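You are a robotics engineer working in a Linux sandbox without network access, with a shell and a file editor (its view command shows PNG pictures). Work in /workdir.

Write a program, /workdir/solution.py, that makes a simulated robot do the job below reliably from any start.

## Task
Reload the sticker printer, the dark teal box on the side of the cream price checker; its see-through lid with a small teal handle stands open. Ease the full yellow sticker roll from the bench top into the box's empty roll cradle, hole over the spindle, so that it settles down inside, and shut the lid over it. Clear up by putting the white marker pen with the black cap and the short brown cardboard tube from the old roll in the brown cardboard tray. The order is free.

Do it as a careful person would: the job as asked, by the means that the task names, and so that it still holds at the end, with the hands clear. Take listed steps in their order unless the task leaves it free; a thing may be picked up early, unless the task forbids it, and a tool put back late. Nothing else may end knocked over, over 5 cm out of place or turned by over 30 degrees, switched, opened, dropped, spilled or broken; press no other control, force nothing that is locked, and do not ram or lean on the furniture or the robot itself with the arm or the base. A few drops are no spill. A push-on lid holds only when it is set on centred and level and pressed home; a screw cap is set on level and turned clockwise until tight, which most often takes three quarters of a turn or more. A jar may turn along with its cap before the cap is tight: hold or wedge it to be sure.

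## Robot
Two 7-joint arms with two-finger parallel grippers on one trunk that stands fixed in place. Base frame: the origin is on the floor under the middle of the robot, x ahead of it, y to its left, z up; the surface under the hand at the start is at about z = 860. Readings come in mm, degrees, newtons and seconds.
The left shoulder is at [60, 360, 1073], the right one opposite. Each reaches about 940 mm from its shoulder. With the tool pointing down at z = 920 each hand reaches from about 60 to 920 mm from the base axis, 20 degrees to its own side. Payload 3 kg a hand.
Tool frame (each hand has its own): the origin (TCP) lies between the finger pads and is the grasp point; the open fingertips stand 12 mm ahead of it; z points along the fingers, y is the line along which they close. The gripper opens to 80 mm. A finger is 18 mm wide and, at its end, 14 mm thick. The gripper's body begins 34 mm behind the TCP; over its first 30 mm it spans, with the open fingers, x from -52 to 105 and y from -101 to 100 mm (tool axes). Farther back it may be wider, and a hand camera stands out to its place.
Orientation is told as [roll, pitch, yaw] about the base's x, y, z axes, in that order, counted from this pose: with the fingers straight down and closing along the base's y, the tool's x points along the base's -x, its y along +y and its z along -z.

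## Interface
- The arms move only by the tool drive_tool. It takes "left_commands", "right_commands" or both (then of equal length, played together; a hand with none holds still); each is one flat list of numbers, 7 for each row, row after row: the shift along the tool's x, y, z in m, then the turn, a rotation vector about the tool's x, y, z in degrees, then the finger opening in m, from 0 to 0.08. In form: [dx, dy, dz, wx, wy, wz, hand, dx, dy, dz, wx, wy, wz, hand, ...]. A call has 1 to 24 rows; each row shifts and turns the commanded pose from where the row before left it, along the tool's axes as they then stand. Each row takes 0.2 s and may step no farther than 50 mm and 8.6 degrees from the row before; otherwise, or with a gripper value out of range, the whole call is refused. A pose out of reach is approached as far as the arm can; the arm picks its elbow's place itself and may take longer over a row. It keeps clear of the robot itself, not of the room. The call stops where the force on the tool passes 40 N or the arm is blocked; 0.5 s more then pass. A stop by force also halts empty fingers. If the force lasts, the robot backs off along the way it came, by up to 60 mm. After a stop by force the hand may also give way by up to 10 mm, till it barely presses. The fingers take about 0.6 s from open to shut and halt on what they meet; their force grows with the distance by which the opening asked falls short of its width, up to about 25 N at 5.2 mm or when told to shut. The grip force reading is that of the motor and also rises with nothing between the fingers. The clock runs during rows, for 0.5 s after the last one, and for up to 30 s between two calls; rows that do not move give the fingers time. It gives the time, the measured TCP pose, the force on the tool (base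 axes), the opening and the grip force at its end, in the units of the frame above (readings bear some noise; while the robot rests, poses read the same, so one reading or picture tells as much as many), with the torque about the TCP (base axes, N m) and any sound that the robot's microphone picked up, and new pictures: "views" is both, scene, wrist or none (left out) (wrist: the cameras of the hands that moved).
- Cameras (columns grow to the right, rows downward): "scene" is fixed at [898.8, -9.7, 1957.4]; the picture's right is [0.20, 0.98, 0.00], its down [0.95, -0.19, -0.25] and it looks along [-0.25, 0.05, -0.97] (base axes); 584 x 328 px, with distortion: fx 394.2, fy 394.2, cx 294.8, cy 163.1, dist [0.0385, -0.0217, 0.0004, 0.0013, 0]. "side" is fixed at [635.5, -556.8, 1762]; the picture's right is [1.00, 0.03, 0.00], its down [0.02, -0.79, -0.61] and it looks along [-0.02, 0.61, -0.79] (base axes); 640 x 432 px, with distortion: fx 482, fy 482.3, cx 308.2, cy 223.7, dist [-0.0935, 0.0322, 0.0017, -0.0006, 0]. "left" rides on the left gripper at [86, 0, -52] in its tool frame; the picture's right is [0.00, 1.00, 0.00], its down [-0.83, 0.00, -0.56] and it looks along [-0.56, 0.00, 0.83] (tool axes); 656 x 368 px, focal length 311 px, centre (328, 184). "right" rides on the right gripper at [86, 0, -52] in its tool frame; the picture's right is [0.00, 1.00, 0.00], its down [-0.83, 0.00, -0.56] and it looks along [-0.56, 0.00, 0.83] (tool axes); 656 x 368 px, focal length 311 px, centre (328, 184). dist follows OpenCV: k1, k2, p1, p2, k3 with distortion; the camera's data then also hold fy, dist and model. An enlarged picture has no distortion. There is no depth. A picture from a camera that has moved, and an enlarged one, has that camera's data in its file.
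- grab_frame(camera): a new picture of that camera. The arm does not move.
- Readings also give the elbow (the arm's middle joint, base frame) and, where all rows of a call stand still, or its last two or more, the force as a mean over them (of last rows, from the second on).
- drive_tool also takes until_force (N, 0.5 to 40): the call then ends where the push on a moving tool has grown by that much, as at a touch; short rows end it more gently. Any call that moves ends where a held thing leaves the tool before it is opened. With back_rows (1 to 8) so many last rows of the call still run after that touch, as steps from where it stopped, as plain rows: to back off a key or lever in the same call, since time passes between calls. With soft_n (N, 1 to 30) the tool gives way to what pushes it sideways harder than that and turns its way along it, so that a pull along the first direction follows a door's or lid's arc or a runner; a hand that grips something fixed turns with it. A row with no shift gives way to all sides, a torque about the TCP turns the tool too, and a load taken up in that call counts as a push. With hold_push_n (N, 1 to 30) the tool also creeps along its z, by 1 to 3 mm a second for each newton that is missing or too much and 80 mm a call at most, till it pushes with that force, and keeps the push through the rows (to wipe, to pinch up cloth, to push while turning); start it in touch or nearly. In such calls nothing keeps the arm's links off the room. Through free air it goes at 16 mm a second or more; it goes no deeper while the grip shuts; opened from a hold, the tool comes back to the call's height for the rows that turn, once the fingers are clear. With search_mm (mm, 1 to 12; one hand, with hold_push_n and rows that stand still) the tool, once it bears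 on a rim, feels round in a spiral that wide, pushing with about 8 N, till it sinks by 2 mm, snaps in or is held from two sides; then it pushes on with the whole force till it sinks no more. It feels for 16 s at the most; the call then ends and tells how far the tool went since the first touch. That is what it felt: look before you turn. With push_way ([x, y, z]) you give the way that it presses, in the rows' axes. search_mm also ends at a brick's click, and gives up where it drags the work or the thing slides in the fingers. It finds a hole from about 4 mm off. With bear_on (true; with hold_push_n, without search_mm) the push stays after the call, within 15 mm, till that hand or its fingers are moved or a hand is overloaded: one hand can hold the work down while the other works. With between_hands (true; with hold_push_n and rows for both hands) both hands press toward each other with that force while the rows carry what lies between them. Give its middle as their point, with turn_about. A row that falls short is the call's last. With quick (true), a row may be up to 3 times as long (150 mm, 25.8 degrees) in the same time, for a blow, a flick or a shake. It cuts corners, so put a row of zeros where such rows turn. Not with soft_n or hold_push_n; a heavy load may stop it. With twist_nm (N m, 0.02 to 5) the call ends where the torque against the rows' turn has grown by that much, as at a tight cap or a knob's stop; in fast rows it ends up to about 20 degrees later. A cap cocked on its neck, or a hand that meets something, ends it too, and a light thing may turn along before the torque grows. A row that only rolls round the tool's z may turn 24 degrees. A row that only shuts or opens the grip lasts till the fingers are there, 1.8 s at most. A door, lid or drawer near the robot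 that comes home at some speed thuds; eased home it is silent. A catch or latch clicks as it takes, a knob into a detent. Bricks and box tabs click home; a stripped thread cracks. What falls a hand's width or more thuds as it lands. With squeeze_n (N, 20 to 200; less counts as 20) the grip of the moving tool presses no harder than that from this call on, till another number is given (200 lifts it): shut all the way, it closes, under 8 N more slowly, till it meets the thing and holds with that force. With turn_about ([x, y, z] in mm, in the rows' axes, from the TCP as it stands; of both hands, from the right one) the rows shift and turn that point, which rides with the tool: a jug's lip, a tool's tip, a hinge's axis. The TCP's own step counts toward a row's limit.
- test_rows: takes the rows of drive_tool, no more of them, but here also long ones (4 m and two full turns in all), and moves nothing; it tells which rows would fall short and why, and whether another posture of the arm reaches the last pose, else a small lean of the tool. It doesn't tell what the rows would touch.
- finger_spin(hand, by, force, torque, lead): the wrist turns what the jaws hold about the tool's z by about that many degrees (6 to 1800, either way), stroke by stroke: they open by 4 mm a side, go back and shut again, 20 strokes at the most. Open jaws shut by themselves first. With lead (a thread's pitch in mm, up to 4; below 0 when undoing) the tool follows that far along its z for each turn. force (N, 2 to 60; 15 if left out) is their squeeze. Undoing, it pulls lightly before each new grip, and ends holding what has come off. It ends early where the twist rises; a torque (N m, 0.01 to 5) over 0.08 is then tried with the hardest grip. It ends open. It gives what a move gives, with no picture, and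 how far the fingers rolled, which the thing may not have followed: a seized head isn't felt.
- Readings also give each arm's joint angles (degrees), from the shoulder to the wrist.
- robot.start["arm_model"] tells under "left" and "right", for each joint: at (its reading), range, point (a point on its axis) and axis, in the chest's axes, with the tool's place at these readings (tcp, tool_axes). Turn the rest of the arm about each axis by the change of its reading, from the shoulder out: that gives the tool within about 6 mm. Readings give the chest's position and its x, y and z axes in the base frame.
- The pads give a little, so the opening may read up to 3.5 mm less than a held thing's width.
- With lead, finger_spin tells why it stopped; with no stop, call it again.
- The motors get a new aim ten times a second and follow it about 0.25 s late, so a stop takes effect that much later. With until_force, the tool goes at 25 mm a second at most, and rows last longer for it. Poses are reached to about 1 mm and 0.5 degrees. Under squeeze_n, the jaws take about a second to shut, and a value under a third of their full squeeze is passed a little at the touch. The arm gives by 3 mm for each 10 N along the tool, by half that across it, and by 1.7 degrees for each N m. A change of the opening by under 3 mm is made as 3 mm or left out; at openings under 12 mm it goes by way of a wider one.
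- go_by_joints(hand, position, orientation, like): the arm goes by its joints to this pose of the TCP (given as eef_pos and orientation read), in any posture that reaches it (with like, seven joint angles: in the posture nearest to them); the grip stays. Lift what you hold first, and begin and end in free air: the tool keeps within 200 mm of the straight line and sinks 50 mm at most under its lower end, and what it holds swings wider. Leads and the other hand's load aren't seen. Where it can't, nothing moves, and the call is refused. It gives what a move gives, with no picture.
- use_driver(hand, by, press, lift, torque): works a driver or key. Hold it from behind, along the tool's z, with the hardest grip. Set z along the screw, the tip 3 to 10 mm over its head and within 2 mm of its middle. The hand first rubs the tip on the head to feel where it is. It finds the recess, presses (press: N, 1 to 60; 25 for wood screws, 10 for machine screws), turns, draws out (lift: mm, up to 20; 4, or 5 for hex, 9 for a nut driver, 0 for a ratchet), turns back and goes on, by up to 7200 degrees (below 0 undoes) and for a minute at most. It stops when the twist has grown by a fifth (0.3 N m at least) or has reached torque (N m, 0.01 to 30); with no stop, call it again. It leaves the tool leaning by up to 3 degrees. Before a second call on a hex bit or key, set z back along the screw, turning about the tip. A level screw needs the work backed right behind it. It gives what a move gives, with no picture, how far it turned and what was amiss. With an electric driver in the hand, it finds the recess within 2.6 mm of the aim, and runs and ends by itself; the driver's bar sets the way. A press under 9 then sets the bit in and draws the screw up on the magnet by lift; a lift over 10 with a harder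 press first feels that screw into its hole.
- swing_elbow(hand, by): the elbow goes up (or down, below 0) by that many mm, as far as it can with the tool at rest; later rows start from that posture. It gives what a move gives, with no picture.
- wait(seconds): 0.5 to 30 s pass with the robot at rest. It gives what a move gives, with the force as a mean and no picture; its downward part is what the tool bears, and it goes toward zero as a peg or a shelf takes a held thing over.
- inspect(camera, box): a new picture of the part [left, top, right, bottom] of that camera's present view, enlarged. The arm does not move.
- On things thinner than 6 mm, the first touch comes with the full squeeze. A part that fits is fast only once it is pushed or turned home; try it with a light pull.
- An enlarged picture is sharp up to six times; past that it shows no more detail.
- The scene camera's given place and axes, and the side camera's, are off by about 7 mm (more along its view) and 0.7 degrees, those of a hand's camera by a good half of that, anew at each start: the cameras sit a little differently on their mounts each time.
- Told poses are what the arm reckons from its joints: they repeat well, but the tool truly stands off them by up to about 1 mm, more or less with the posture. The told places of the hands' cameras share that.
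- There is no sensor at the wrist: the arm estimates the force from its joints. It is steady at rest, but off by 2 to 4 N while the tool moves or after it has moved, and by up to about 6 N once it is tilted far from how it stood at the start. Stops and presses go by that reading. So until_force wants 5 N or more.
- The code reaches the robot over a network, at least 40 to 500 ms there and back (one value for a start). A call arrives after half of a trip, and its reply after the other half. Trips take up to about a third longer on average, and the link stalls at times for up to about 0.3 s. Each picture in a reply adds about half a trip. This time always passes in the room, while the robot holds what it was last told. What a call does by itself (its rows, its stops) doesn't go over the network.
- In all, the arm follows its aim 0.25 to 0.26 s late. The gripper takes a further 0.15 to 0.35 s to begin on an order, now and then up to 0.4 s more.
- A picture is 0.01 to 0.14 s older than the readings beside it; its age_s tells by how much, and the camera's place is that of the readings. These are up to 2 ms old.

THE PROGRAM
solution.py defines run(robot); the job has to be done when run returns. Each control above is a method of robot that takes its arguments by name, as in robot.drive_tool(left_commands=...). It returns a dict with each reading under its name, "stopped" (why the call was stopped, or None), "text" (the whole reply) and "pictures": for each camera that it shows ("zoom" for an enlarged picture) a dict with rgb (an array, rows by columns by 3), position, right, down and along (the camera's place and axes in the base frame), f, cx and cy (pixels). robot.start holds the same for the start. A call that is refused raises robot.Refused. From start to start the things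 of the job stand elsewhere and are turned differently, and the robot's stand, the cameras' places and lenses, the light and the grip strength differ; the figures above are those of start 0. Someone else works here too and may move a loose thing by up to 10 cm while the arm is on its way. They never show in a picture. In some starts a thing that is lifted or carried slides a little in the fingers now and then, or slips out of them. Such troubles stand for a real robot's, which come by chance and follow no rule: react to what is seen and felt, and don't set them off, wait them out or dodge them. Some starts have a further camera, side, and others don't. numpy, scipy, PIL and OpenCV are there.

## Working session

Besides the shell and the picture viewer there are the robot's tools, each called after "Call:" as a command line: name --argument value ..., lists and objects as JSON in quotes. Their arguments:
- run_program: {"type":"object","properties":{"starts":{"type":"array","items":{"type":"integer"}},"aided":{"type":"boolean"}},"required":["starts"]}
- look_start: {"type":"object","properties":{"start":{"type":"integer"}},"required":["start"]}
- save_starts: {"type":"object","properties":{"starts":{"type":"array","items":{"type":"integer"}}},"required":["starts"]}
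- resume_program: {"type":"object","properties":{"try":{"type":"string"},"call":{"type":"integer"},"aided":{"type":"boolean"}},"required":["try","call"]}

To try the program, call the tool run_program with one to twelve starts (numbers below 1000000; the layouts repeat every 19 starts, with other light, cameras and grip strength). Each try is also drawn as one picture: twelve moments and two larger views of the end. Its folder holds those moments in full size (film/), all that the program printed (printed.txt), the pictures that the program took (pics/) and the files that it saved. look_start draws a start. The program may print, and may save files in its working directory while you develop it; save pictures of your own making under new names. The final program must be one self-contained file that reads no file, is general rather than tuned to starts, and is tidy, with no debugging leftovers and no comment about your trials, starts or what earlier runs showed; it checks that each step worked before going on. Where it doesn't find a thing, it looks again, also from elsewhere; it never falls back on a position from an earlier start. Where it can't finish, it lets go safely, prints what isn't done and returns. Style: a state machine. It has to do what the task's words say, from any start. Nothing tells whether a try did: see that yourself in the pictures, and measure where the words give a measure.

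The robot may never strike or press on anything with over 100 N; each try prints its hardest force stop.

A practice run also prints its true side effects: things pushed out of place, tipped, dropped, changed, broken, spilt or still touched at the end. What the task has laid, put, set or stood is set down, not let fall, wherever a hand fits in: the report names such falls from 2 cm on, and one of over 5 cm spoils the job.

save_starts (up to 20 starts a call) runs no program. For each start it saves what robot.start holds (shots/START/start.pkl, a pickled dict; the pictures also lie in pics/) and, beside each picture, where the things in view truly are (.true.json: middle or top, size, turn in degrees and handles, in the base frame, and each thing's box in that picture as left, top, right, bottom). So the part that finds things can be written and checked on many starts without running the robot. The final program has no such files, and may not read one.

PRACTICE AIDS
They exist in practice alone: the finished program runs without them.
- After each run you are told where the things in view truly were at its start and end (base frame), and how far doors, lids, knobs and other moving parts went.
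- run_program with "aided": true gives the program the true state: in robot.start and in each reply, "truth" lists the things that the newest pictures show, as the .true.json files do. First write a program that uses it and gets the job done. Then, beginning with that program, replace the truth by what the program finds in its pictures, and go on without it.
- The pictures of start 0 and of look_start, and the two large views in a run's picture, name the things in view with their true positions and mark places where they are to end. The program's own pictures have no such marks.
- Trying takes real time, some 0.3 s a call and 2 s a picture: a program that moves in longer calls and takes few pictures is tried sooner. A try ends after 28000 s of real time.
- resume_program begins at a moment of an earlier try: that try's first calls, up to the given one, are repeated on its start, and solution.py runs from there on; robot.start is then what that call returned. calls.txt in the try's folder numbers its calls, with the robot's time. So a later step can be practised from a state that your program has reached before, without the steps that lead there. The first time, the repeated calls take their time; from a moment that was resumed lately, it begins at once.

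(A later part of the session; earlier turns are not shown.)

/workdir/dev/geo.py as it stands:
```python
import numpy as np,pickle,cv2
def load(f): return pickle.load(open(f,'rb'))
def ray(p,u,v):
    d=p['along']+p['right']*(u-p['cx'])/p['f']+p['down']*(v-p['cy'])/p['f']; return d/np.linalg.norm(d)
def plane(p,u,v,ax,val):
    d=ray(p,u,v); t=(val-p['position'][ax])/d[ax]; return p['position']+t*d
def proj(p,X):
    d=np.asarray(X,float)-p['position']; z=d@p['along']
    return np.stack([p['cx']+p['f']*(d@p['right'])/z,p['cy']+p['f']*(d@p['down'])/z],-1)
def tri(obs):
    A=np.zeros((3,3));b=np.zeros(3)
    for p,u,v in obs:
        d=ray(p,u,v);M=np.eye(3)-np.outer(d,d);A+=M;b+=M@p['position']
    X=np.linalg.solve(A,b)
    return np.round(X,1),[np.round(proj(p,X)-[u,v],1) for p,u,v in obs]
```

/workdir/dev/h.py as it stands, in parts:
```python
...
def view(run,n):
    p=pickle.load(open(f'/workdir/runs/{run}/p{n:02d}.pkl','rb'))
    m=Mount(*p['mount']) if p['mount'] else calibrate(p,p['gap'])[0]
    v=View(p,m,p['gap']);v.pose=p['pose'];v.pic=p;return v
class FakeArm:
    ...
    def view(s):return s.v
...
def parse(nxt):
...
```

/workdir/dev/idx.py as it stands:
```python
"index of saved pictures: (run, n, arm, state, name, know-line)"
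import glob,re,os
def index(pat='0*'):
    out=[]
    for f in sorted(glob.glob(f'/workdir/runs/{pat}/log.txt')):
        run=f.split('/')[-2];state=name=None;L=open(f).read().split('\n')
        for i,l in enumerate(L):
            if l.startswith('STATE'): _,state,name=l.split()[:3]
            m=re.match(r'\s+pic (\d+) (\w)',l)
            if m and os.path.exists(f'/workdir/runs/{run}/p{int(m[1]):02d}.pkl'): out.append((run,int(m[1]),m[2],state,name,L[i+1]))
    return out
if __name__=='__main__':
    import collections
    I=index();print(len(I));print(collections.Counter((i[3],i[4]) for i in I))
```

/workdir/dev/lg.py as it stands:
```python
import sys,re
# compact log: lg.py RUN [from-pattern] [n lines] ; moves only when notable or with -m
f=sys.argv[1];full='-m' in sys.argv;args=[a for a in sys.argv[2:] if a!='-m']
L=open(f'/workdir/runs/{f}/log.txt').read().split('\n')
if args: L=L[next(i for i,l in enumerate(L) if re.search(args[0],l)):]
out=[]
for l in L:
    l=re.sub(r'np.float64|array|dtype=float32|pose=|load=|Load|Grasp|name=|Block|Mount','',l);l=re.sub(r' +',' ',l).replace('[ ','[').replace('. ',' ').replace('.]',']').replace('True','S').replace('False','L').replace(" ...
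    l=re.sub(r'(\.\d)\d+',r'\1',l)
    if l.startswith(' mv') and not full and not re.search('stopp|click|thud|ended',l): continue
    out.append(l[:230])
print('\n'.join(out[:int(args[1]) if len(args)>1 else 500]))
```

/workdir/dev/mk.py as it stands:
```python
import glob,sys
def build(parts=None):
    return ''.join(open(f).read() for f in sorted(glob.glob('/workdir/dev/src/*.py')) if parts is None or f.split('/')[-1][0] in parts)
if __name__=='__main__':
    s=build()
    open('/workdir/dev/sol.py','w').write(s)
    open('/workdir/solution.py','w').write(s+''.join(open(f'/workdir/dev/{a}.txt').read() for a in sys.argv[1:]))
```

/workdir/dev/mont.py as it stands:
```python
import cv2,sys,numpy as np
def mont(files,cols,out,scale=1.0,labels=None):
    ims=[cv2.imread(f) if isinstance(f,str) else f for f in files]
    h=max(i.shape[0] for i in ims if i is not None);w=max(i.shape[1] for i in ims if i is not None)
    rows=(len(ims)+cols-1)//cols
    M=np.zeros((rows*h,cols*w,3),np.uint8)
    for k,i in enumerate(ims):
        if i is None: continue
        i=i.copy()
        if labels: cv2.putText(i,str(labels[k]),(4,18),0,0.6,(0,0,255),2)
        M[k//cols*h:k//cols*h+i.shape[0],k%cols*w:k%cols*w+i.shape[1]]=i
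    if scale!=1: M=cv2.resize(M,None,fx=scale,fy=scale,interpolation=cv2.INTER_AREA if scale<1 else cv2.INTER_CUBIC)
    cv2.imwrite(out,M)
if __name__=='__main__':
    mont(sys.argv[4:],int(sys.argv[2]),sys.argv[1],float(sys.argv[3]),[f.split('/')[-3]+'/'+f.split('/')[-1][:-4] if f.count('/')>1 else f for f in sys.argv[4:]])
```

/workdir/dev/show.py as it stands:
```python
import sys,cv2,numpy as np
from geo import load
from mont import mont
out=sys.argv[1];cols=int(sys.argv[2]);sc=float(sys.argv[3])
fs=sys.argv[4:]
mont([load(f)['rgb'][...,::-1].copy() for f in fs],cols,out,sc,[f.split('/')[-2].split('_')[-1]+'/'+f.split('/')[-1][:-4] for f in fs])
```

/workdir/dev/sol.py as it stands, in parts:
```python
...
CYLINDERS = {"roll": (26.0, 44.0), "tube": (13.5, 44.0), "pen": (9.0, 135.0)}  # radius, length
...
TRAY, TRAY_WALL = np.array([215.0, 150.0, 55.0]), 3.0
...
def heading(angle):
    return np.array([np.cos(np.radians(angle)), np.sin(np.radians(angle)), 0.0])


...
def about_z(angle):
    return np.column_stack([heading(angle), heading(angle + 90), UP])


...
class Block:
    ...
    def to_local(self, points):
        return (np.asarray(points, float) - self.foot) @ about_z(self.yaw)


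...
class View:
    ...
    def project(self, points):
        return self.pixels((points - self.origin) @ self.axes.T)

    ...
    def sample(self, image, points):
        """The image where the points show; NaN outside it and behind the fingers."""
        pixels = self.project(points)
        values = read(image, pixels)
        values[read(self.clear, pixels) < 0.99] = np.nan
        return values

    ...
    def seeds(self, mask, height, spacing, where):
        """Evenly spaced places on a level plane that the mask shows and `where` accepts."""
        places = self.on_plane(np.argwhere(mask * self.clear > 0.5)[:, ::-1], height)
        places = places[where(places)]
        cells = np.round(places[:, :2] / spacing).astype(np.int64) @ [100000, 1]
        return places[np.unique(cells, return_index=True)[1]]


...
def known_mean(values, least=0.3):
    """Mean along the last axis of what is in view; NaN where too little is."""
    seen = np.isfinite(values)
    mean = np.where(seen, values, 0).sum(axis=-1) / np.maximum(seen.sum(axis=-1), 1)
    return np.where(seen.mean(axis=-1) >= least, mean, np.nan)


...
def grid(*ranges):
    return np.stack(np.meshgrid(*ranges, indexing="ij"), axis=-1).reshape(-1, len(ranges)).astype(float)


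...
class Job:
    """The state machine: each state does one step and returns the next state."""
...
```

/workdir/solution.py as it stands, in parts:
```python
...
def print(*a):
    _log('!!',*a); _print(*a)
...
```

Call:
run_program --starts '[1,2,3,9]' --aided true

```text
start 1: the program ran to its end; ended at 284 s after 162 calls; force stops 0; side effects: none; picture: runs/015_start1/film.png
truly, at the start (base frame, mm): sticker roll middle [755.0, 167.0, 882.0], turned 139.0 degrees; sticker roll bay top [717.0, -224.0, 905.0], turned 180.0 degrees; sticker roll lid middle [717.0, -288.0, 1013.0], turned to 105.0 degrees (shut 0.0, open 105.0); marker pen middle [830.0, 292.0, 869.0], turned 8.0 degrees; cardboard delivery tray middle [950.0, 150.0, 887.0], turned 180.0 degrees; empty roll core middle [811.0, 95.0, 882.0], turned -51.0 degrees; print button middle [787.0, -217.0, 1011.0], slid to -0.0 (shut 0.0, open 3.0); battery pack middle [654.0, -220.0, 897.0], turned 180.0 degrees; sponge middle [660.0, 10.0, 876.0]; power button middle [843.0, -217.0, 1011.0], slid to -0.0 (shut 0.0, open 3.0); bottle cap middle [541.0, -606.0, 1272.0], turned -166.0 degrees; green tea bottle middle [541.0, -606.0, 1203.0], turned -166.0 degrees; green tea price tag middle [700.0, -542.0, 1105.0], turned 180.0 degrees; green tea price tag middle [310.0, -543.0, 1331.0], turned 180.0 degrees; bottle cap middle [605.0, -612.0, 1272.0], turned 165.0 degrees; green tea bottle middle [605.0, -612.0, 1203.0], turned 165.0 degrees
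truly, at the end (base frame, mm): sticker roll middle [716.0, -226.0, 927.0], turned 67.0 degrees; sticker roll bay top [717.0, -224.0, 905.0], turned 180.0 degrees; sticker roll lid middle [717.0, -217.0, 959.0], turned to -0.0 degrees (shut 0.0, open 105.0); marker pen middle [935.0, 173.0, 873.0], turned 0.0 degrees; cardboard delivery tray middle [952.0, 150.0, 887.0], turned 180.0 degrees; empty roll core middle [896.0, 138.0, 877.0], turned 90.0 degrees; print button middle [787.0, -217.0, 1011.0], slid to -0.0 (shut 0.0, open 3.0); battery pack middle [654.0, -220.0, 897.0], turned 180.0 degrees; power button middle [843.0, -217.0, 1011.0], slid to -0.0 (shut 0.0, open 3.0); green tea price tag middle [700.0, -542.0, 1105.0], turned 180.0 degrees; sponge middle [660.0, 10.0, 876.0]; green tea bottle middle [541.0, -606.0, 1203.0], turned -166.0 degrees; bottle cap middle [541.0, -606.0, 1272.0], turned -166.0 degrees; green tea price tag middle [330.0, -542.0, 1105.0], turned 180.0 degrees; green tea bottle middle [605.0, -612.0, 1203.0], turned 165.0 degrees; bottle cap middle [605.0, -612.0, 1272.0], turned 165.0 degrees
truly, parts that move: sticker roll lid turns from 0 (shut) to 105 (open) degrees: 105 at the start, -0 to 105 on the way, -0 at the end; print button slides from 0 (shut) to 3 (open) mm: -0 at the start, -0 to -0 on the way, -0 at the end; power button slides from 0 (shut) to 3 (open) mm: -0 at the start, -0 to -0 on the way, -0 at the end; kitchen scale tare button slides from 0 (shut) to 2 (open) mm: -0 at the start, -0 to -0 on the way, -0 at the end; spares drawer slides from 0 (shut) to 330 (open) mm: 0 at the start, 0 to 0 on the way, 0 at the end; stationery drawer slides from 0 (shut) to 330 (open) mm: 0 at the start, 0 to 0 on the way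, 0 at the end
approach: the pen is no longer where it was
set_down: the tube slipped out of the fingers
plan: no hand can get at the tube
check_tray: the tube isn't to be seen in the tray
check_tray: the tube isn't to be seen in the tray
Not done: the tube isn't in the tray

start 2: the program ran to its end; ended at 220 s after 133 calls; force stops 0; side effects: none; picture: runs/015_start2/film.png
truly, at the start (base frame, mm): sticker roll middle [581.0, 139.0, 882.0], turned -155.0 degrees; sticker roll bay top [667.0, -224.0, 905.0], turned 180.0 degrees; sticker roll lid middle [667.0, -288.0, 1013.0], turned to 105.0 degrees (shut 0.0, open 105.0); marker pen middle [761.0, 293.0, 869.0], turned 89.0 degrees; cardboard delivery tray middle [900.0, 150.0, 887.0], turned 180.0 degrees; empty roll core middle [593.0, 222.0, 882.0], turned -19.0 degrees; print button middle [737.0, -217.0, 1011.0], slid to -0.0 (shut 0.0, open 3.0); power button middle [793.0, -217.0, 1011.0], slid to -0.0 (shut 0.0, open 3.0); battery pack middle [604.0, -220.0, 897.0], turned 180.0 degrees; green tea price tag middle [650.0, -542.0, 1105.0], turned 180.0 degrees; green tea bottle middle [491.0, -606.0, 1203.0], turned -166.0 degrees; green tea bottle middle [555.0, -612.0, 1203.0], turned 165.0 degrees; green tea bottle middle [619.0, -609.0, 1203.0], turned -172.0 degrees; green tea bottle middle [683.0, -606.0, 1203.0], turned 148.0 degrees; green tea bottle middle [521.0, -608.0, 1425.0], turned -171.0 degrees; green tea bottle middle [582.0, -609.0, 1425.0], turned -168.0 degrees
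truly, at the end (base frame, mm): sticker roll middle [577.0, 136.0, 886.0], turned 130.0 degrees; sticker roll bay top [667.0, -224.0, 905.0], turned 180.0 degrees; sticker roll lid middle [667.0, -288.0, 1013.0], turned to 105.0 degrees (shut 0.0, open 105.0); marker pen middle [886.0, 173.0, 873.0], turned 0.0 degrees; cardboard delivery tray middle [900.0, 150.0, 887.0], turned 180.0 degrees; empty roll core middle [877.0, 126.0, 886.0], turned -16.0 degrees; print button middle [737.0, -217.0, 1011.0], slid to -0.0 (shut 0.0, open 3.0); power button middle [793.0, -217.0, 1011.0], slid to -0.0 (shut 0.0, open 3.0); battery pack middle [604.0, -220.0, 897.0], turned 180.0 degrees; green tea price tag middle [650.0, -542.0, 1105.0], turned 180.0 degrees; sponge middle [610.0, 10.0, 876.0]; green tea bottle middle [491.0, -606.0, 1203.0], turned -166.0 degrees; green tea bottle middle [555.0, -612.0, 1203.0], turned 165.0 degrees; green tea bottle middle [619.0, -609.0, 1203.0], turned -172.0 degrees
truly, parts that move: sticker roll lid turns from 0 (shut) to 105 (open) degrees: 105 at the start, 105 to 105 on the way, 105 at the end; print button slides from 0 (shut) to 3 (open) mm: -0 at the start, -0 to -0 on the way, -0 at the end; power button slides from 0 (shut) to 3 (open) mm: -0 at the start, -0 to -0 on the way, -0 at the end; kitchen scale tare button slides from 0 (shut) to 2 (open) mm: -0 at the start, -0 to -0 on the way, -0 at the end; spares drawer slides from 0 (shut) to 330 (open) mm: 0 at the start, 0 to 0 on the way, 0 at the end; stationery drawer slides from 0 (shut) to 330 (open) mm: 0 at the start, 0 to 0 on the way, 0 at the end
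seat_roll: the roll slipped out of the fingers
approach: the roll is no longer where it was
approach: the roll is no longer where it was
approach: the roll is no longer where it was
Not done: the roll isn't in the cradle; the lid isn't shut

start 3: the program ran to its end; ended at 242 s after 132 calls; force stops 0; side effects: none; picture: runs/015_start3/film.png
truly, at the start (base frame, mm): sticker roll middle [738.0, 55.0, 882.0], turned 140.0 degrees; sticker roll bay top [667.0, -224.0, 905.0], turned 180.0 degrees; sticker roll lid middle [667.0, -288.0, 1013.0], turned to 105.0 degrees (shut 0.0, open 105.0); marker pen middle [954.0, 286.0, 869.0], turned -21.0 degrees; cardboard delivery tray middle [900.0, 150.0, 887.0], turned 180.0 degrees; empty roll core middle [663.0, 270.0, 882.0], turned 42.0 degrees; green tea price tag middle [650.0, -542.0, 1105.0], turned 180.0 degrees; bottle cap middle [619.0, -609.0, 1272.0], turned -172.0 degrees; bottle cap middle [491.0, -606.0, 1272.0], turned -166.0 degrees; green tea bottle middle [619.0, -609.0, 1203.0], turned -172.0 degrees; bottle cap middle [683.0, -606.0, 1272.0], turned 148.0 degrees; green tea bottle middle [555.0, -612.0, 1203.0], turned 165.0 degrees; green tea bottle middle [491.0, -606.0, 1203.0], turned -166.0 degrees; green tea bottle middle [683.0, -606.0, 1203.0], turned 148.0 degrees; green tea bottle middle [582.0, -609.0, 1425.0], turned -168.0 degrees; green tea bottle middle [521.0, -608.0, 1425.0], turned -171.0 degrees
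truly, at the end (base frame, mm): sticker roll middle [668.0, -225.0, 927.0], turned 77.0 degrees; sticker roll bay top [667.0, -224.0, 905.0], turned 180.0 degrees; sticker roll lid middle [667.0, -217.0, 959.0], turned to -0.0 degrees (shut 0.0, open 105.0); marker pen middle [887.0, 166.0, 873.0], turned -4.0 degrees; cardboard delivery tray middle [900.0, 150.0, 887.0], turned 180.0 degrees; empty roll core middle [961.0, 133.0, 886.0], turned 17.0 degrees; print button middle [737.0, -217.0, 1011.0], slid to -0.0 (shut 0.0, open 3.0); power button middle [793.0, -217.0, 1011.0], slid to -0.0 (shut 0.0, open 3.0); battery pack middle [604.0, -220.0, 897.0], turned 180.0 degrees; green tea price tag middle [650.0, -542.0, 1105.0], turned 180.0 degrees; sponge middle [610.0, 10.0, 876.0]; green tea bottle middle [491.0, -606.0, 1203.0], turned -166.0 degrees; bottle cap middle [491.0, -606.0, 1272.0], turned -166.0 degrees; green tea bottle middle [555.0, -612.0, 1203.0], turned 165.0 degrees; green tea bottle middle [619.0, -609.0, 1203.0], turned -172.0 degrees; bottle cap middle [619.0, -609.0, 1272.0], turned -172.0 degrees
truly, parts that move: sticker roll lid turns from 0 (shut) to 105 (open) degrees: 105 at the start, -0 to 105 on the way, -0 at the end; print button slides from 0 (shut) to 3 (open) mm: -0 at the start, -0 to -0 on the way, -0 at the end; power button slides from 0 (shut) to 3 (open) mm: -0 at the start, -0 to -0 on the way, -0 at the end; kitchen scale tare button slides from 0 (shut) to 2 (open) mm: -0 at the start, -0 to -0 on the way, -0 at the end; spares drawer slides from 0 (shut) to 330 (open) mm: 0 at the start, 0 to 0 on the way, 0 at the end; stationery drawer slides from 0 (shut) to 330 (open) mm: 0 at the start, 0 to 0 on the way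, 0 at the end
set_down: the left arm fell short
approach: the tube is no longer where it was
approach: the tube is no longer where it was
approach: the tube is no longer where it was
Not done: the tube isn't in the tray

start 9: the program ran to its end; ended at 238 s after 136 calls; force stops 0; side effects: none; picture: runs/015_start9/film.png
truly, at the start (base frame, mm): sticker roll middle [719.0, -9.0, 882.0], turned -88.0 degrees; sticker roll bay top [668.0, -324.0, 905.0], turned -180.0 degrees; sticker roll lid middle [667.0, -388.0, 1013.0], turned to 105.0 degrees (shut 0.0, open 105.0); marker pen middle [786.0, 171.0, 869.0], turned 7.0 degrees; cardboard delivery tray middle [900.0, 50.0, 887.0], turned -180.0 degrees; empty roll core middle [747.0, 221.0, 882.0], turned 10.0 degrees; print button middle [737.0, -317.0, 1011.0], slid to -0.0 (shut 0.0, open 3.0); green tea price tag middle [650.0, -642.0, 1105.0], turned -180.0 degrees; power button middle [793.0, -317.0, 1011.0], slid to -0.0 (shut 0.0, open 3.0); battery pack middle [605.0, -320.0, 897.0], turned -180.0 degrees; bottle cap middle [491.0, -706.0, 1272.0], turned -166.0 degrees; bottle cap middle [555.0, -712.0, 1272.0], turned 165.0 degrees; green tea bottle middle [491.0, -706.0, 1203.0], turned -166.0 degrees; green tea bottle middle [555.0, -712.0, 1203.0], turned 165.0 degrees; bottle cap middle [619.0, -709.0, 1272.0], turned -172.0 degrees; green tea bottle middle [619.0, -709.0, 1203.0], turned -172.0 degrees
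truly, at the end (base frame, mm): sticker roll middle [668.0, -325.0, 927.0], turned -150.0 degrees; sticker roll bay top [668.0, -324.0, 905.0], turned -180.0 degrees; sticker roll lid middle [667.0, -317.0, 959.0], turned to -0.0 degrees (shut 0.0, open 105.0); marker pen middle [913.0, 73.0, 873.0], turned -1.0 degrees; cardboard delivery tray middle [900.0, 50.0, 887.0], turned 180.0 degrees; empty roll core middle [840.0, 39.0, 886.0], turned 27.0 degrees; print button middle [737.0, -317.0, 1011.0], slid to -0.0 (shut 0.0, open 3.0); power button middle [793.0, -317.0, 1011.0], slid to -0.0 (shut 0.0, open 3.0); battery pack middle [605.0, -320.0, 897.0], turned -180.0 degrees; sponge middle [610.0, -90.0, 876.0]
truly, parts that move: sticker roll lid turns from 0 (shut) to 105 (open) degrees: 105 at the start, -0 to 105 on the way, -0 at the end; print button slides from 0 (shut) to 3 (open) mm: -0 at the start, -0 to -0 on the way, -0 at the end; power button slides from 0 (shut) to 3 (open) mm: -0 at the start, -0 to -0 on the way, -0 at the end; spares drawer slides from 0 (shut) to 330 (open) mm: 0 at the start, 0 to 0 on the way, 0 at the end; kitchen scale tare button slides from 0 (shut) to 2 (open) mm: -0 at the start, -0 to -0 on the way, -0 at the end; stationery drawer slides from 0 (shut) to 330 (open) mm: 0 at the start, 0 to 0 on the way, 0 at the end
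set_down: the pen slipped out of the fingers
seat_roll: the roll slipped out of the fingers
The job is done.
```

```bash
cd /workdir/dev; python3 lg.py 015_start1 "INJECTED" 44 | grep -v "STATE \(rec\|cho\)" | sed 's/ sp .*//;s/tray ((.*//' | cut -c1-170; echo ======; python3 lg.py 015_start2 "INJECTED" 30 | grep -v "STATE \(rec\|cho\)"| sed 's/ sp .*//;s/tray ((.*//' | cut -c1-170; echo =====;  python3 lg.py 015_start3 "STATE set_down" 40 -m| grep -v "STATE \(rec\|cho\)"| sed 's/ sp .*//;s/tray ((.*//' | cut -c1-170
```

```text
INJECTED drop
STATE set_down tube
!! set_down: the tube slipped out of the fingers
STATE search tube
 pic 11 l [705.3 184.3 1058.6 -10.6 0 34.1]
 know {roll: ([755.3, 166.3, 882.0], 0, S), tube: ([787.1, 44.1, 873.5], 132, L), pen: ([898.4, 300.9, 869.0], 8, L)} 
STATE aim tube
 pic 12 l [748.2 55.3 1033.9 -16.2 0.1 33.9]
 know {roll: ([755.3, 166.3, 882.0], 0, S), tube: ([786.1, 45.3, 873.5], 131, L), pen: ([898.4, 300.9, 869.0], 8, L)} 
STATE plan tube
!! plan: no hand can get at the tube
STATE aim roll
 pic 13 r [717.9 148.8 1018.7 26 -0.2 34 ]
 know {roll: ([755.0, 167.4, 882.0], 0, S), tube: ([785.8, 45.0, 873.5], 132, L), pen: ([898.4, 300.9, 869.0], 8, L)} 
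STATE plan roll
 plan right cradle (([755 , 167.4, 905.5, 40 , 0 , 45 ]), opening=(74.0), (roll, centre=([-16.6, -0 , 16.6]), axis=([0.7, 0 , -0.7])), cost=(1.6))
STATE approach roll
 pic 14 r [754.4 167.8 950.5 40.1 -0.1 45.2]
 know {roll: ([755.0, 167.4, 882.0], 0, S), tube: ([785.8, 45.0, 873.5], 132, L), pen: ([898.4, 300.9, 869.0], 8, L)} 
STATE take roll
STATE seat_roll roll
 pic 15 r [671 -193.4 1022.1 -33.1 0 45.1]
 rolltop [671.1 -192.9 1022.2]
 mv r t 121.2 [717.1 -223.9 966.5 -33.1 0 45 ] err [0.6 -1.1 3.2 -0.1 -0.1 0.1] gap 50.4 G 44.5 F [0.1, 2.4, 0.0] E -191 J [67, 34, -57, 118, -31, 16, -97] stopped in row
 printer (foot=([717.2, -223.4, 860 ]), yaw=-0.0)
STATE check_cradle roll
 pic 16 r [691.9 -207 1071.8 -33 -0.1 44.7]
 rolltop [716.2 -224.2 952.7]
STATE shut_lid roll
 mv r t 158.9 [715.2 -180.1 991 -180.1 -0.1 -0.1] err [0 0.6 1.8 0 -0.1 -0.1] gap 0.0 G 32.2 F [-1.8, 2.0, 13.1] E -289 J [22, 27, -8, 93, 4, 60, 13] click
STATE aim pen
 pic 17 l [857.8 303.1 1033.7 -2.9 0 33.9]
 know {roll: None, tube: ([787.7, 42.9, 873.5], 132, L), pen: ([899.4, 297.0, 869.0], 7, L)} 
STATE plan pen
 plan left 
STATE approach pen
 pic 18 l [847.6 290.2 931 -12.4 0.1 35.1]
 know {roll: None, tube: ([787.7, 42.9, 873.5], 132, L), pen: ([900.2, 296.6, 869.0], 7, L)} 
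======
INJECTED drop
STATE seat_roll roll
!! seat_roll: the roll slipped out of the fingers
STATE search roll
 pic 17 l [658.8 184.7 1058.9 -11 0.2 33.9]
 know {roll: ([569.8, 126.4, 886.0], 133, L), tube: ([877.5, 126.1, 885.0], 0, S), pen: ([887.1, 174.8, 872.0], 361, L)} 
STATE aim roll
 pic 18 r [534.2 104.4 1033.9 30.6 -0.2 34.2]
 know {roll: ([576.1, 136.2, 886.0], 40, L), tube: ([877.5, 126.1, 885.0], 0, S), pen: ([887.1, 174.8, 872.0], 361, L)} 
 pic 19 r [540.4 114 1033.7 30.5 -0.2 34.1]
 know {roll: ([576.2, 136.4, 886.0], 40, L), tube: ([877.5, 126.1, 885.0], 0, S), pen: ([887.1, 174.8, 872.0], 361, L)} 
STATE plan roll
 plan right bench (([576.2, 136.4, 886 , -140.5, 0 , -25 ]), opening=(74.0), (roll, centre=([0., 0., 0]), axis=([-0.9, 0 , 0.4])), cost=(9.5))
STATE approach roll
 pic 20 r [575.8 136.2 931.3 -140.2 -0.2 -25 ]
 pic 21 r [576 136.3 970.6 -140.3 -0.2 -24.9]
 know {roll: None, tube: ([877.5, 126.1, 885.0], 0, S), pen: ([887.1, 174.8, 872.0], 361, L)} 
!! approach: the roll is no longer where it was
STATE search roll
 pic 22 l [659.3 184 1159.4 -11.4 0.2 33.9]
 know {roll: ([575.0, 130.9, 886.0], 133, L), tube: ([881.5, 124.6, 885.0], 0, S), pen: ([887.1, 174.8, 872.0], 361, L)} 
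STATE aim roll
 pic 23 r [540.5 109 1034.5 30.7 0.2 33.9]
 know {roll: ([576.1, 136.0, 886.0], 40, L), tube: ([881.5, 124.6, 885.0], 0, S), pen: ([887.1, 174.8, 872.0], 361, L)} 
STATE plan roll
 plan right bench (([576.1, 136 , 886 , -140.5, 0 , -25 ]), opening=(74.0), (roll, centre=([0., 0., 0]), axis=([-0.9, 0 , 0.4])), cost=(9.5))
=====
STATE set_down tube
 mv l t 56.7 [874.2 124.8 945 -30 0 25 ] err [0.3 1.3 0.5 0.2 -0.2 0.2] gap 25.7 G 18.3 F [-1.3, -1.1, 0.7] E 297 J [9, 54, 10, 64, -1, 39, -196] 
 mv l t 57.8 [874.2 124.8 945 -30 0 25 ] err [0.3 -0.3 -1 -0.2 0.2 -0.1] gap 25.7 G 18.5 F [-0.9, 0.0, -0.2] E 297 J [9, 54, 10, 63, -2, 39, -196] 
 pic 8 l [874.5 124.5 944 -30.2 0.2 24.9]
 know {roll: ([736.9, 52.8, 882.0], 0, S), tube: None, pen: ([953.2, 286.3, 869.0], 339, L)} 
 mv l t 61.4 [874.2 124.8 900 -30 0 25 ] err [-0.5 0.2 0.5 -0.2 0.2 0 ] gap 25.7 G 18.6 F [-0.5, -0.8, 4.4] E 297 J [9, 57, 10, 64, -2, 35, -196] 
 mv l t 62.9 [874.2 124.8 960 -30 0 25 ] err [-0.4 0.2 -0.2 -0.2 0.2 -0.1] gap 25.7 G 18.5 F [-0.6, -1.2, 0.0] E 300 J [9, 53, 11, 63, -3, 40, -195] 
 mv l t 64.3 [874.2 124.8 960 -30 0 -30 ] err [-1.1 -0.5 -0.3 -0 0.4 42.8] gap 25.7 G 18.4 F [1.2, 1.0, 1.4] E 274 J [14, 70, 8, 27, -4, 71, -194] 
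INJECTED tilt
 mv l t 66.1 [873.1 124.3 959.7 -30 0.4 12.8] err [-0.2 0.5 -0.3 -0 -0.1 -0.1] gap 36.7 G 0.0 F [1.3, -1.8, 1.4] E 274 J [13, 69, 8, 29, -4, 70, -194] 
 mv l t 67.4 [873.1 124.3 1019.7 -30 0.4 12.8] err [-1.1 1.3 -45.1 0 -0 0.1] gap 36.7 G 0.2 F [0.6, -2.3, 0.5] E 273 J [13, 68, 8, 27, -4, 72, -194] 
 mv l t 68.7 [873.1 124.3 1019.7 -30 0.4 12.8] err [-3.1 0.9 -34.7 0 0 0 ] gap 36.7 G 0.0 F [-0.2, -1.6, 0.9] E 274 J [13, 67, 8, 28, -4, 73, -194] 
 mv l t 69.8 [873.1 124.3 1019.7 -30 0.4 12.8] err [-3 0.9 -29.4 0 -0 0.1] gap 36.7 G 0.0 F [0.5, 0.5, -0.3] E 272 J [14, 68, 7, 25, -4, 74, -194] 
!! set_down: the left arm fell short
 mv l t 71.2 [870.1 125.2 1040.3 -30 0.4 12.9] err [-1.7 1.2 -37.3 0 0 0 ] gap 36.7 G 0.2 F [-0.3, -2.0, 0.4] E 274 J [14, 66, 6, 28, -3, 74, -194] 
 mv l t 73.2 [868.4 126.4 1003 -30 0.4 12.9] err [0.1 -0.1 0 0 0 0 ] gap 79.6 G 0.1 F [-0.2, -2.0, 0.3] E 274 J [14, 66, 6, 28, -3, 74, -194] 
STATE aim tube
 mv l t 75.7 [833.7 132.8 1033.8 -11.3 0 34 ] err [0.1 0.3 0.4 0.2 0 0.3] gap 79.6 G 0.0 F [-0.5, -0.4, -0.4] E 283 J [19, 34, -3, 87, -3, 24, -171] 
 pic 9 l [833.8 133.1 1034.2 -11.1 0 34.3]
 know {roll: ([736.9, 52.8, 882.0], 0, S), tube: ([874.2, 124.8, 885.0], 7, np.S_), pen: ([954.9, 287.9, 869.0], 340, L)} 
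STATE plan tube
 plan left 
STATE approach tube
 mv l t 79.4 [874.2 124.8 953.5 -20 0 25 ] err [-0.5 -0.2 1.2 0.1 -0.1 0.1] gap 79.6 G 0.1 F [-1.2, -0.3, 0.6] E 285 J [13, 52, 4, 65, -2, 38, -184] 
 mv l t 80.5 [874.2 124.8 953.5 -20 0 25 ] err [-0.5 -0.2 -0.9 0 0 0.1] gap 79.6 G 0.0 F [-0.9, -0.6, 0.0] E 285 J [13, 52, 4, 65, -2, 38, -184] 
 mv l t 81.6 [874.2 124.8 945 -20 0 25 ] err [-0.4 -0.3 -1.2 0 0 0.1] gap 79.6 G 0.1 F [-1.2, -1.5, 0.9] E 284 J [13, 53, 4, 65, -2, 37, -184] 
 mv l t 82.7 [874.2 124.8 945 -20 0 25 ] err [0.3 0.6 -0.1 0 0 0.1] gap 79.6 G 0.1 F [-1.8, -2.0, -0.2] E 284 J [13, 53, 4, 65, -2, 38, -184] 
 pic 10 l [874.5 125.4 944.9 -20 0 25.1]
 mv l t 84.5 [874.2 124.8 985 -20 0 25 ] err [1.1 0.1 0.3 0.1 0 -0.1] gap 79.6 G 0.0 F [0.7, -0.3, -0.3] E 283 J [14, 50, 2, 63, 0, 42, -185] 
 pic 11 l [875.3 124.9 985.3 -19.9 0 24.9]
 know {roll: ([736.9, 52.8, 882.0], 0, S), tube: ([874.2, 124.8, 885.0], 7, np.S_), pen: ([955.5, 288.7, 869.0], 340, L)} 
!! approach: the tube is no longer where it was
 mv l t 87.5 [874.2 124.8 1035 -20 0 25 ] err [0.8 0.2 -0.6 0.1 -0.1 -0.2] gap 79.6 G 0.1 F [-0.2, -2.1, -1.4] E 284 J [14, 48, 3, 59, 0, 48, -184] 
STATE aim roll
 mv l t 91.2 [660 270 1165 -20 0 25] err [1 -0.5 1 0 -0 -0.1] gap 79.6 G 0.0 F [-0.5, -1.1, 1.3] E 351 J [3, -5, 4, 118, 8, 43, -197] 
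 mv l t 93.5 [520 360 1220 25 0 15] err [0.3 -0.4 -0.3 0.1 0.1 0.1] gap 79.6 G 0.0 F [0.0, -1.5, 0.3] E 405 J [21, -27, -15, 127, -16, 67, -143] 
```

```bash
cd /workdir/dev; python3 lg.py 015_start1 "STATE aim pen" 400 | grep -n "tube" | grep -v "know" | tail -28 | cut -c1-200; grep -A1 "STATE check_tray tube" -A6 ../runs/015_start1/log.txt | grep pic; R=../runs; python3 show.py /tmp/m.png 3 0.9 $R/015_start1/p12.pkl $R/015_start2/p{17,19,20}.pkl $R/015_start3/p10.pkl $(grep "STATE check_tray tube" -A16 $R/015_start1/log.txt | grep pic | head -4 | awk '{printf "../runs/015_start1/p%02d.pkl ",$2}')
```

```text
18:STATE approach tube
21:STATE take tube
23:STATE set_down tube
24:!! set_down: the tube slipped out of the fingers
25:STATE recover tube
26:STATE choose tube
27:STATE search tube
30:STATE aim tube
33:STATE plan tube
34:!! plan: no hand can get at the tube
35:STATE recover tube
36:STATE choose tube
75:STATE aim tube
78:STATE plan tube
79: plan left tray (([777.9, 53.6, 875.6, -37 , 0 , 30 ]), opening=(42.0), (tube, centre=([9.3, 0 , 7.8]), axis=([-0.9, -0 , -0.5])), cost=(16.9))
80:STATE approach tube
83:STATE take tube
84:STATE set_down tube
87:STATE check_tray tube
94:!! check_tray: the tube isnt to be seen in the tray
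95:STATE recover tube
96:STATE choose tube
97:STATE search tube
110:STATE check_tray tube
117:!! check_tray: the tube isnt to be seen in the tray
118:STATE recover tube
119:STATE choose tube
120:!! Not done: the tube isnt in the tray
  pic 24 l [ 912.3  155.7 1068.8   -9.4    0.2   33.6]
  pic 25 l [ 857.5  136.2 1068.6  -10.8    0.2   34.1]
  pic 33 l [ 910.9  157.2 1069.6   -9.4   -0.1   34. ]
  pic 34 l [ 856.7  136.8 1069.5  -10.6   -0.1   34. ]
```

View /tmp/m.png

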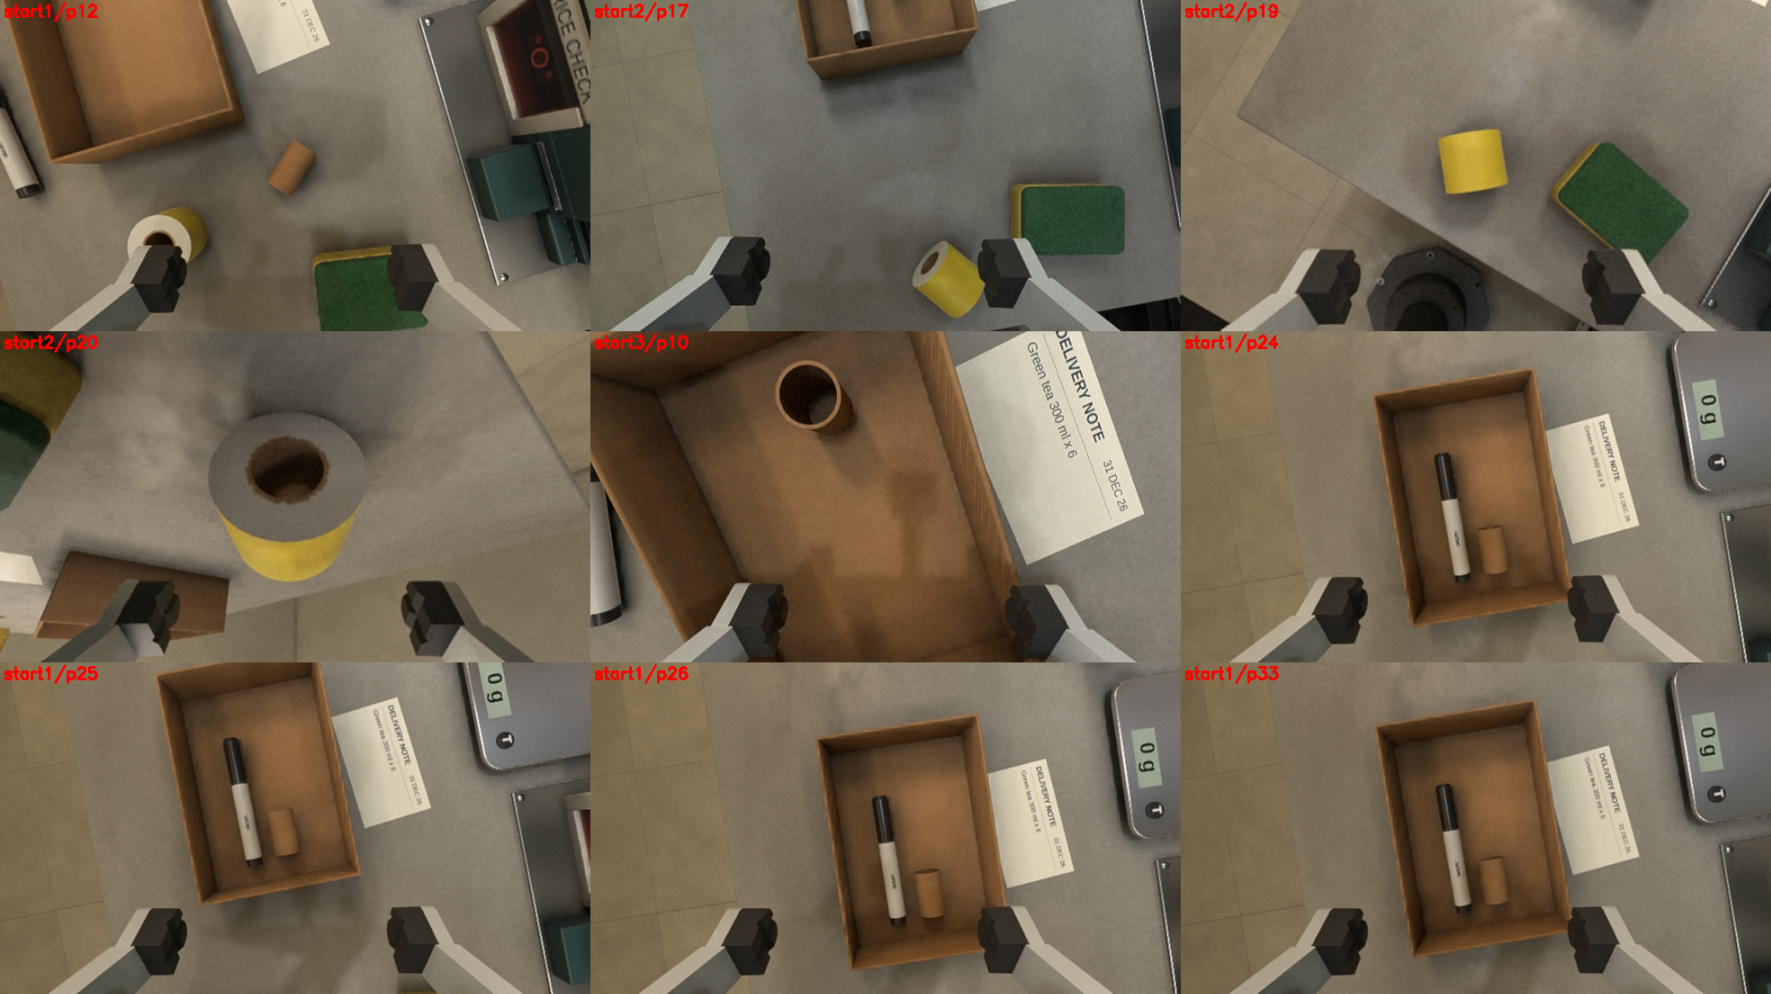

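```bash
cd /workdir/dev; cat > t24.py <<'EOF'
from h import *
from idx import *
import time
def lying(view,where,floor,dbg=False):
    radius,length=CYLINDERS['tube']
    centres=view.seeds(view.brown,floor+radius,2.0,where)
    best=[]
    along,across=np.linspace(-1,1,5)*(length/2-6),np.linspace(-1,1,5)*(radius-5)
    for yaw in range(0,180,6):
        axis=heading(yaw);aside=np.cross(axis,view.origin-centres);aside/=np.linalg.norm(aside,axis=1,keepdims=True)
        frames=np.stack([np.broadcast_to(axis,aside.shape),aside,np.cross(aside,axis)],axis=1)
        def L(local): return view.sample(view.light,centres[:,None]+local@frames)
        steps=[]
        for s in(1,-1):
            steps.append(known_mean(L(grid(along,[s*(radius-2.5)],[0]))-L(grid(along,[s*(radius+2)],[0]))))
        for s in(1,-1):
            h=np.sqrt(radius**2-across**2)
            steps.append(known_mean(L(np.column_stack([0*h+s*(length/2-2),across,h]))-L(np.column_stack([0*h+s*(length/2+2),across,h]))))
        steps=np.nan_to_num(np.array(steps)).T
        tint=np.nan_to_num(view.sample(view.brown,centres[:,None]+grid(along,[-8,0,8],[10])@frames)).min(axis=1)
        sc=np.sort(steps,axis=1)[:,1]*(tint>0.5)*(np.abs(steps).min(axis=1)>0.02)
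        b=sc.argmax();best.append((round(float(sc[b]),3),yaw,centres[b,:2],steps[b]*100))
    return max(best,key=lambda b:b[0])
crops=[]
for run,n,arm,state,name,nxt in index():
    if state!='check_tray' or 'know' not in nxt or run[:3] in('008','012','013','009','010'):continue
    if run!='015_start1' and name=='tube':continue
    j=Job.__new__(Job);it,j.tray=parse(nxt);v=view(run,n);t0=time.time()
    r=lying(v,lambda p:(np.abs(j.tray.to_local(p)[...,:2])<TRAY[:2]/2-15).all(axis=-1),863);print(run,n,name,*r,round(time.time()-t0,1))
    if name=='tube':
        px=v.project(np.array([896,138,877.])).round().astype(int)
        crops.append(cv2.resize(v.pic['rgb'][px[1]-45:px[1]+45,px[0]-45:px[0]+45,::-1],None,fx=3,fy=3,interpolation=cv2.INTER_CUBIC))
cv2.imwrite('/tmp/m.png',np.hstack(crops))
EOF
python3 t24.py
```

```text
011_start23 9 pen 0.181 150 [944.8 198.6] [18.1 19.7  9.6 18.2] 0.9
011_start24 9 pen 0.171 30 [978.9 172.3] [ 3.4 18.1 17.1 31.2] 0.8
011_start25 9 pen 0.177 174 [976.4 162.1] [17.7 -5.5 34.5 24.4] 0.8
011_start26 9 pen 0.131 150 [915.  199.1] [14.  13.1  5.  13.2] 0.7
011_start27 9 pen 0.138 18 [1010.2  232.4] [13.8 15.5 17.8  2.9] 0.8
011_start32 9 pen 0.194 12 [970.6 204.5] [24.7 19.8 19.4 -2.3] 0.7
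011_start34 12 pen 0.172 12 [826.4 196.7] [26.4 17.2 -2.3 17.5] 0.8
011_start35 17 pen 0.196 42 [906.6  96.9] [-2.9 19.6 24.9 25.5] 0.7
014_start27 9 pen 0.151 66 [978.9 216.5] [15.1  3.3 15.4 25.5] 0.7
014_start32 9 pen 0.145 126 [958.9 199.2] [14.5 20.1 15.3 -3.5] 0.7
014_start38 9 pen 0.211 102 [980.7 194.5] [33.  21.1 26.6 -3.2] 0.7
014_start39 9 pen 0.139 72 [866.9 142. ] [-7.7 18.7 15.5 13.9] 0.7
014_start47 9 pen 0.175 0 [976.8  65.8] [-3.9 17.5 32.8 30.9] 0.9
014_start48 9 pen 0.183 78 [864.7  95. ] [-2.7 18.6 29.  18.3] 0.9
015_start1 20 pen 0.156 132 [1002.6  197. ] [15.6 25.5 17.2 -3.9] 1.0
015_start1 24 tube 0.337 0 [894.6 138.1] [19.6 33.7 35.7 49.8] 0.8
015_start1 25 tube 0.183 12 [896.9 140.5] [21.5 18.3  7.9 37.2] 0.8
015_start1 26 tube 0.323 0 [895.  135.8] [-10.2  32.3  47.9  74.9] 0.7
015_start1 33 tube 0.319 174 [894.9 136.7] [33.4  3.2 48.  31.9] 0.7
015_start1 34 tube 0.2 6 [896.3 138.9] [20.  22.5 11.5 56. ] 0.8
015_start1 35 tube 0.303 0 [896.9 134.7] [-11.4  31.2  31.2  30.3] 0.7
015_start2 10 pen 0.161 36 [976.7 174.4] [ 2.7 16.9 19.8 16.1] 0.8
015_start3 19 pen 0.313 162 [972.3 152.6] [ 2.2 51.9 45.7 31.3] 0.7
015_start9 22 pen 0.183 6 [826.5  62.7] [59.9  2.6 23.7 18.3] 0.8
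```

View /tmp/m.png

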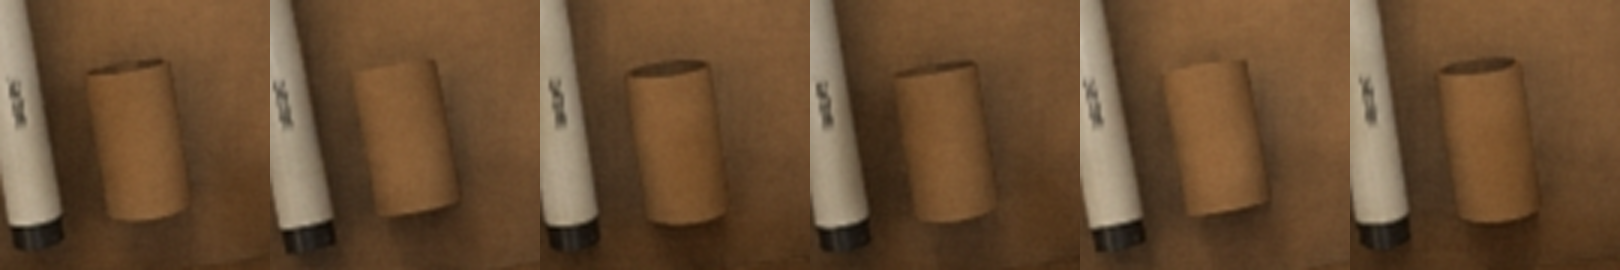

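```bash
cd /workdir/dev; cat > t25.py <<'EOF'
from h import *
from idx import *
import time
def lying(view,where,floor):
    radius,length=CYLINDERS['tube']
    centres=view.seeds(view.brown,floor+radius,2.5,where)[:,None]
    out=[]
    for nm,img in(('chroma',view.red-view.blue),('red',np.log(view.rgb[...,0]))):
      best=[]
      for yaw in range(0,180,10):
        def S(im,xs,ys,z): return view.sample(im,centres+grid(xs,ys,[z])@about_z(yaw).T)
        xs,ys=np.linspace(-16,16,5),np.linspace(-7,7,3)
        steps=[known_mean(S(img,xs,[s*8],10)-S(img,xs,[s*17],0)) for s in(1,-1)]+[known_mean(S(img,[s*18],ys,12)-S(img,[s*26],ys,12)) for s in(1,-1)]
        steps=np.nan_to_num(np.array(steps)).T
        tint=np.nan_to_num(S(view.brown,xs,ys,11)).min(axis=1)
        sc=steps.min(axis=1)*(tint>0.5)
        b=sc.argmax();best.append((round(float(sc[b]),3),yaw,centres[b,0,:2],steps[b]*100))
      out+=[nm,*max(best,key=lambda b:b[0])]
    return out
for run,n,arm,state,name,nxt in index():
    if state!='check_tray' or 'know' not in nxt or run[:3] in('008','012','013','009','010'):continue
    if run!='015_start1' and name=='tube':continue
    j=Job.__new__(Job);it,j.tray=parse(nxt);v=view(run,n);t0=time.time()
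    r=lying(v,lambda p:(np.abs(j.tray.to_local(p)[...,:2])<TRAY[:2]/2-15).all(axis=-1),863);print(run,n,name,*r,round(time.time()-t0,1))
EOF
python3 t25.py
```

```text
011_start23 9 pen chroma 0.083 160 [986.2 150.6] [ 8.3  8.5 14.1 14.6] red 0.18 140 [946.2 196.5] [29.4 18.  18.4 35.8] 0.5
011_start24 9 pen chroma 0.115 90 [835.8 207.4] [11.5 15.8 77.7 17.8] red 0.196 30 [858.2 198.7] [20.5 27.5 19.6 28.9] 0.5
011_start25 9 pen chroma 0.102 110 [825.8 206.1] [11.7 19.9 62.4 10.2] red 0.182 30 [931.1 199.1] [18.2 22.8 19.1 19.3] 0.5
011_start26 9 pen chroma 0.071 120 [823.1 205.5] [ 7.1 13.2 22.7  9.5] red 0.168 150 [921.1 196.2] [26.7 16.8 17.  24.9] 0.5
011_start27 9 pen chroma 0.093 100 [889.1 221.3] [ 9.9  9.3 79.7 11.7] red 0.126 160 [1008.6  227.8] [20.4 20.6 13.1 12.6] 0.5
011_start32 9 pen chroma 0.105 90 [831.1 203.6] [10.6 10.5 10.7 14.3] red 0.133 20 [946.  200.5] [18.6 32.2 13.3 22.6] 0.5
011_start34 12 pen chroma 0.095 90 [828.5 203.7] [ 9.5 12.1 20.6 33.2] red 0.167 160 [831.1 197.7] [26.5 17.5 29.1 16.7] 0.6
011_start35 17 pen chroma 0.098 110 [838.7 156.4] [11.5  9.8 38.4 20.5] red 0.162 20 [941.1 147.4] [17.2 19.4 16.2 27.7] 0.5
014_start27 9 pen chroma 0.095 100 [890.7 221.3] [ 9.9  9.5 78.3 21. ] red 0.121 140 [1023.4  183. ] [12.1 13.2 28.  14.5] 0.5
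014_start32 9 pen chroma 0.083 90 [833.4 203.6] [10.3  8.3  8.7 45.3] red 0.178 150 [918.7 201.3] [23.6 18.1 17.8 29.9] 0.6
014_start38 9 pen chroma 0.083 90 [833.6 202.5] [ 8.3  9.3 13.4 15.4] red 0.168 30 [948.5 201. ] [16.8 17.2 17.8 20.3] 0.6
014_start39 9 pen chroma 0.128 120 [880.8 208.2] [12.8 15.3 30.2 15.8] red 0.122 30 [983.4 201.1] [15.5 15.1 12.2 20.7] 0.6
014_start47 9 pen chroma 0.095 110 [841.2 108.6] [ 9.5  9.7 39.5 10.7] red 0.154 30 [938.7 101.9] [15.4 21.3 17.6 24.5] 0.6
014_start48 9 pen chroma 0.094 110 [881.2 156.3] [ 9.4 10.1 39.5 15.2] red 0.174 150 [873.7 147.4] [17.4 18.2 18.1 21.3] 0.6
015_start1 20 pen chroma 0.111 90 [883.4 200.4] [13.1 11.1 14.8 46.9] red 0.185 30 [980.9 198.6] [18.5 23.1 23.4 28.8] 0.5
015_start1 24 tube chroma 0.13 120 [883.6 205.1] [13.  19.9 24.4 17.5] red 0.357 0 [893.2 141.2] [39.4 38.6 35.7 43.9] 0.6
015_start1 25 tube chroma 0.095 90 [906.2 199.2] [10.3  9.5  9.5 44.1] red 0.202 30 [978.6 196.6] [20.2 30.8 23.3 25.9] 0.6
015_start1 26 tube chroma 0.105 110 [875.9 208.3] [10.5 13.8 75.7 16.8] red 0.27 0 [895.7 140.4] [35.2 27.  36.6 68.2] 0.5
015_start1 33 tube chroma 0.121 90 [883.4 200.9] [14.2 12.3 12.1 47.9] red 0.337 170 [893.7 140.8] [33.7 42.  36.2 36. ] 0.5
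015_start1 34 tube chroma 0.096 90 [903.7 199. ] [ 9.6 10.1 10.9 36. ] red 0.196 30 [981.1 196.9] [19.6 31.1 26.2 28.4] 0.5
015_start1 35 tube chroma 0.12 120 [876.1 208.4] [12.  18.2 62.8 12.7] red 0.268 0 [895.9 140.6] [32.6 26.8 30.8 65.3] 0.5
015_start2 10 pen chroma 0.093 120 [828.7 206.4] [ 9.3 16.6 31.2 10.4] red 0.199 30 [938.1 198.7] [19.9 29.9 20.6 30. ] 0.5
015_start3 19 pen chroma 0.228 170 [983.2 123.1] [22.8 22.8 58.6 25.3] red 0.22 50 [971.  161.1] [23.4 31.5 22.3 22. ] 0.5
015_start9 22 pen chroma 0.109 10 [843.5  55.5] [22.6 12.2 10.9 11.1] red 0.176 150 [943.3 100.5] [24.1 17.6 19.2 18. ] 0.5
```

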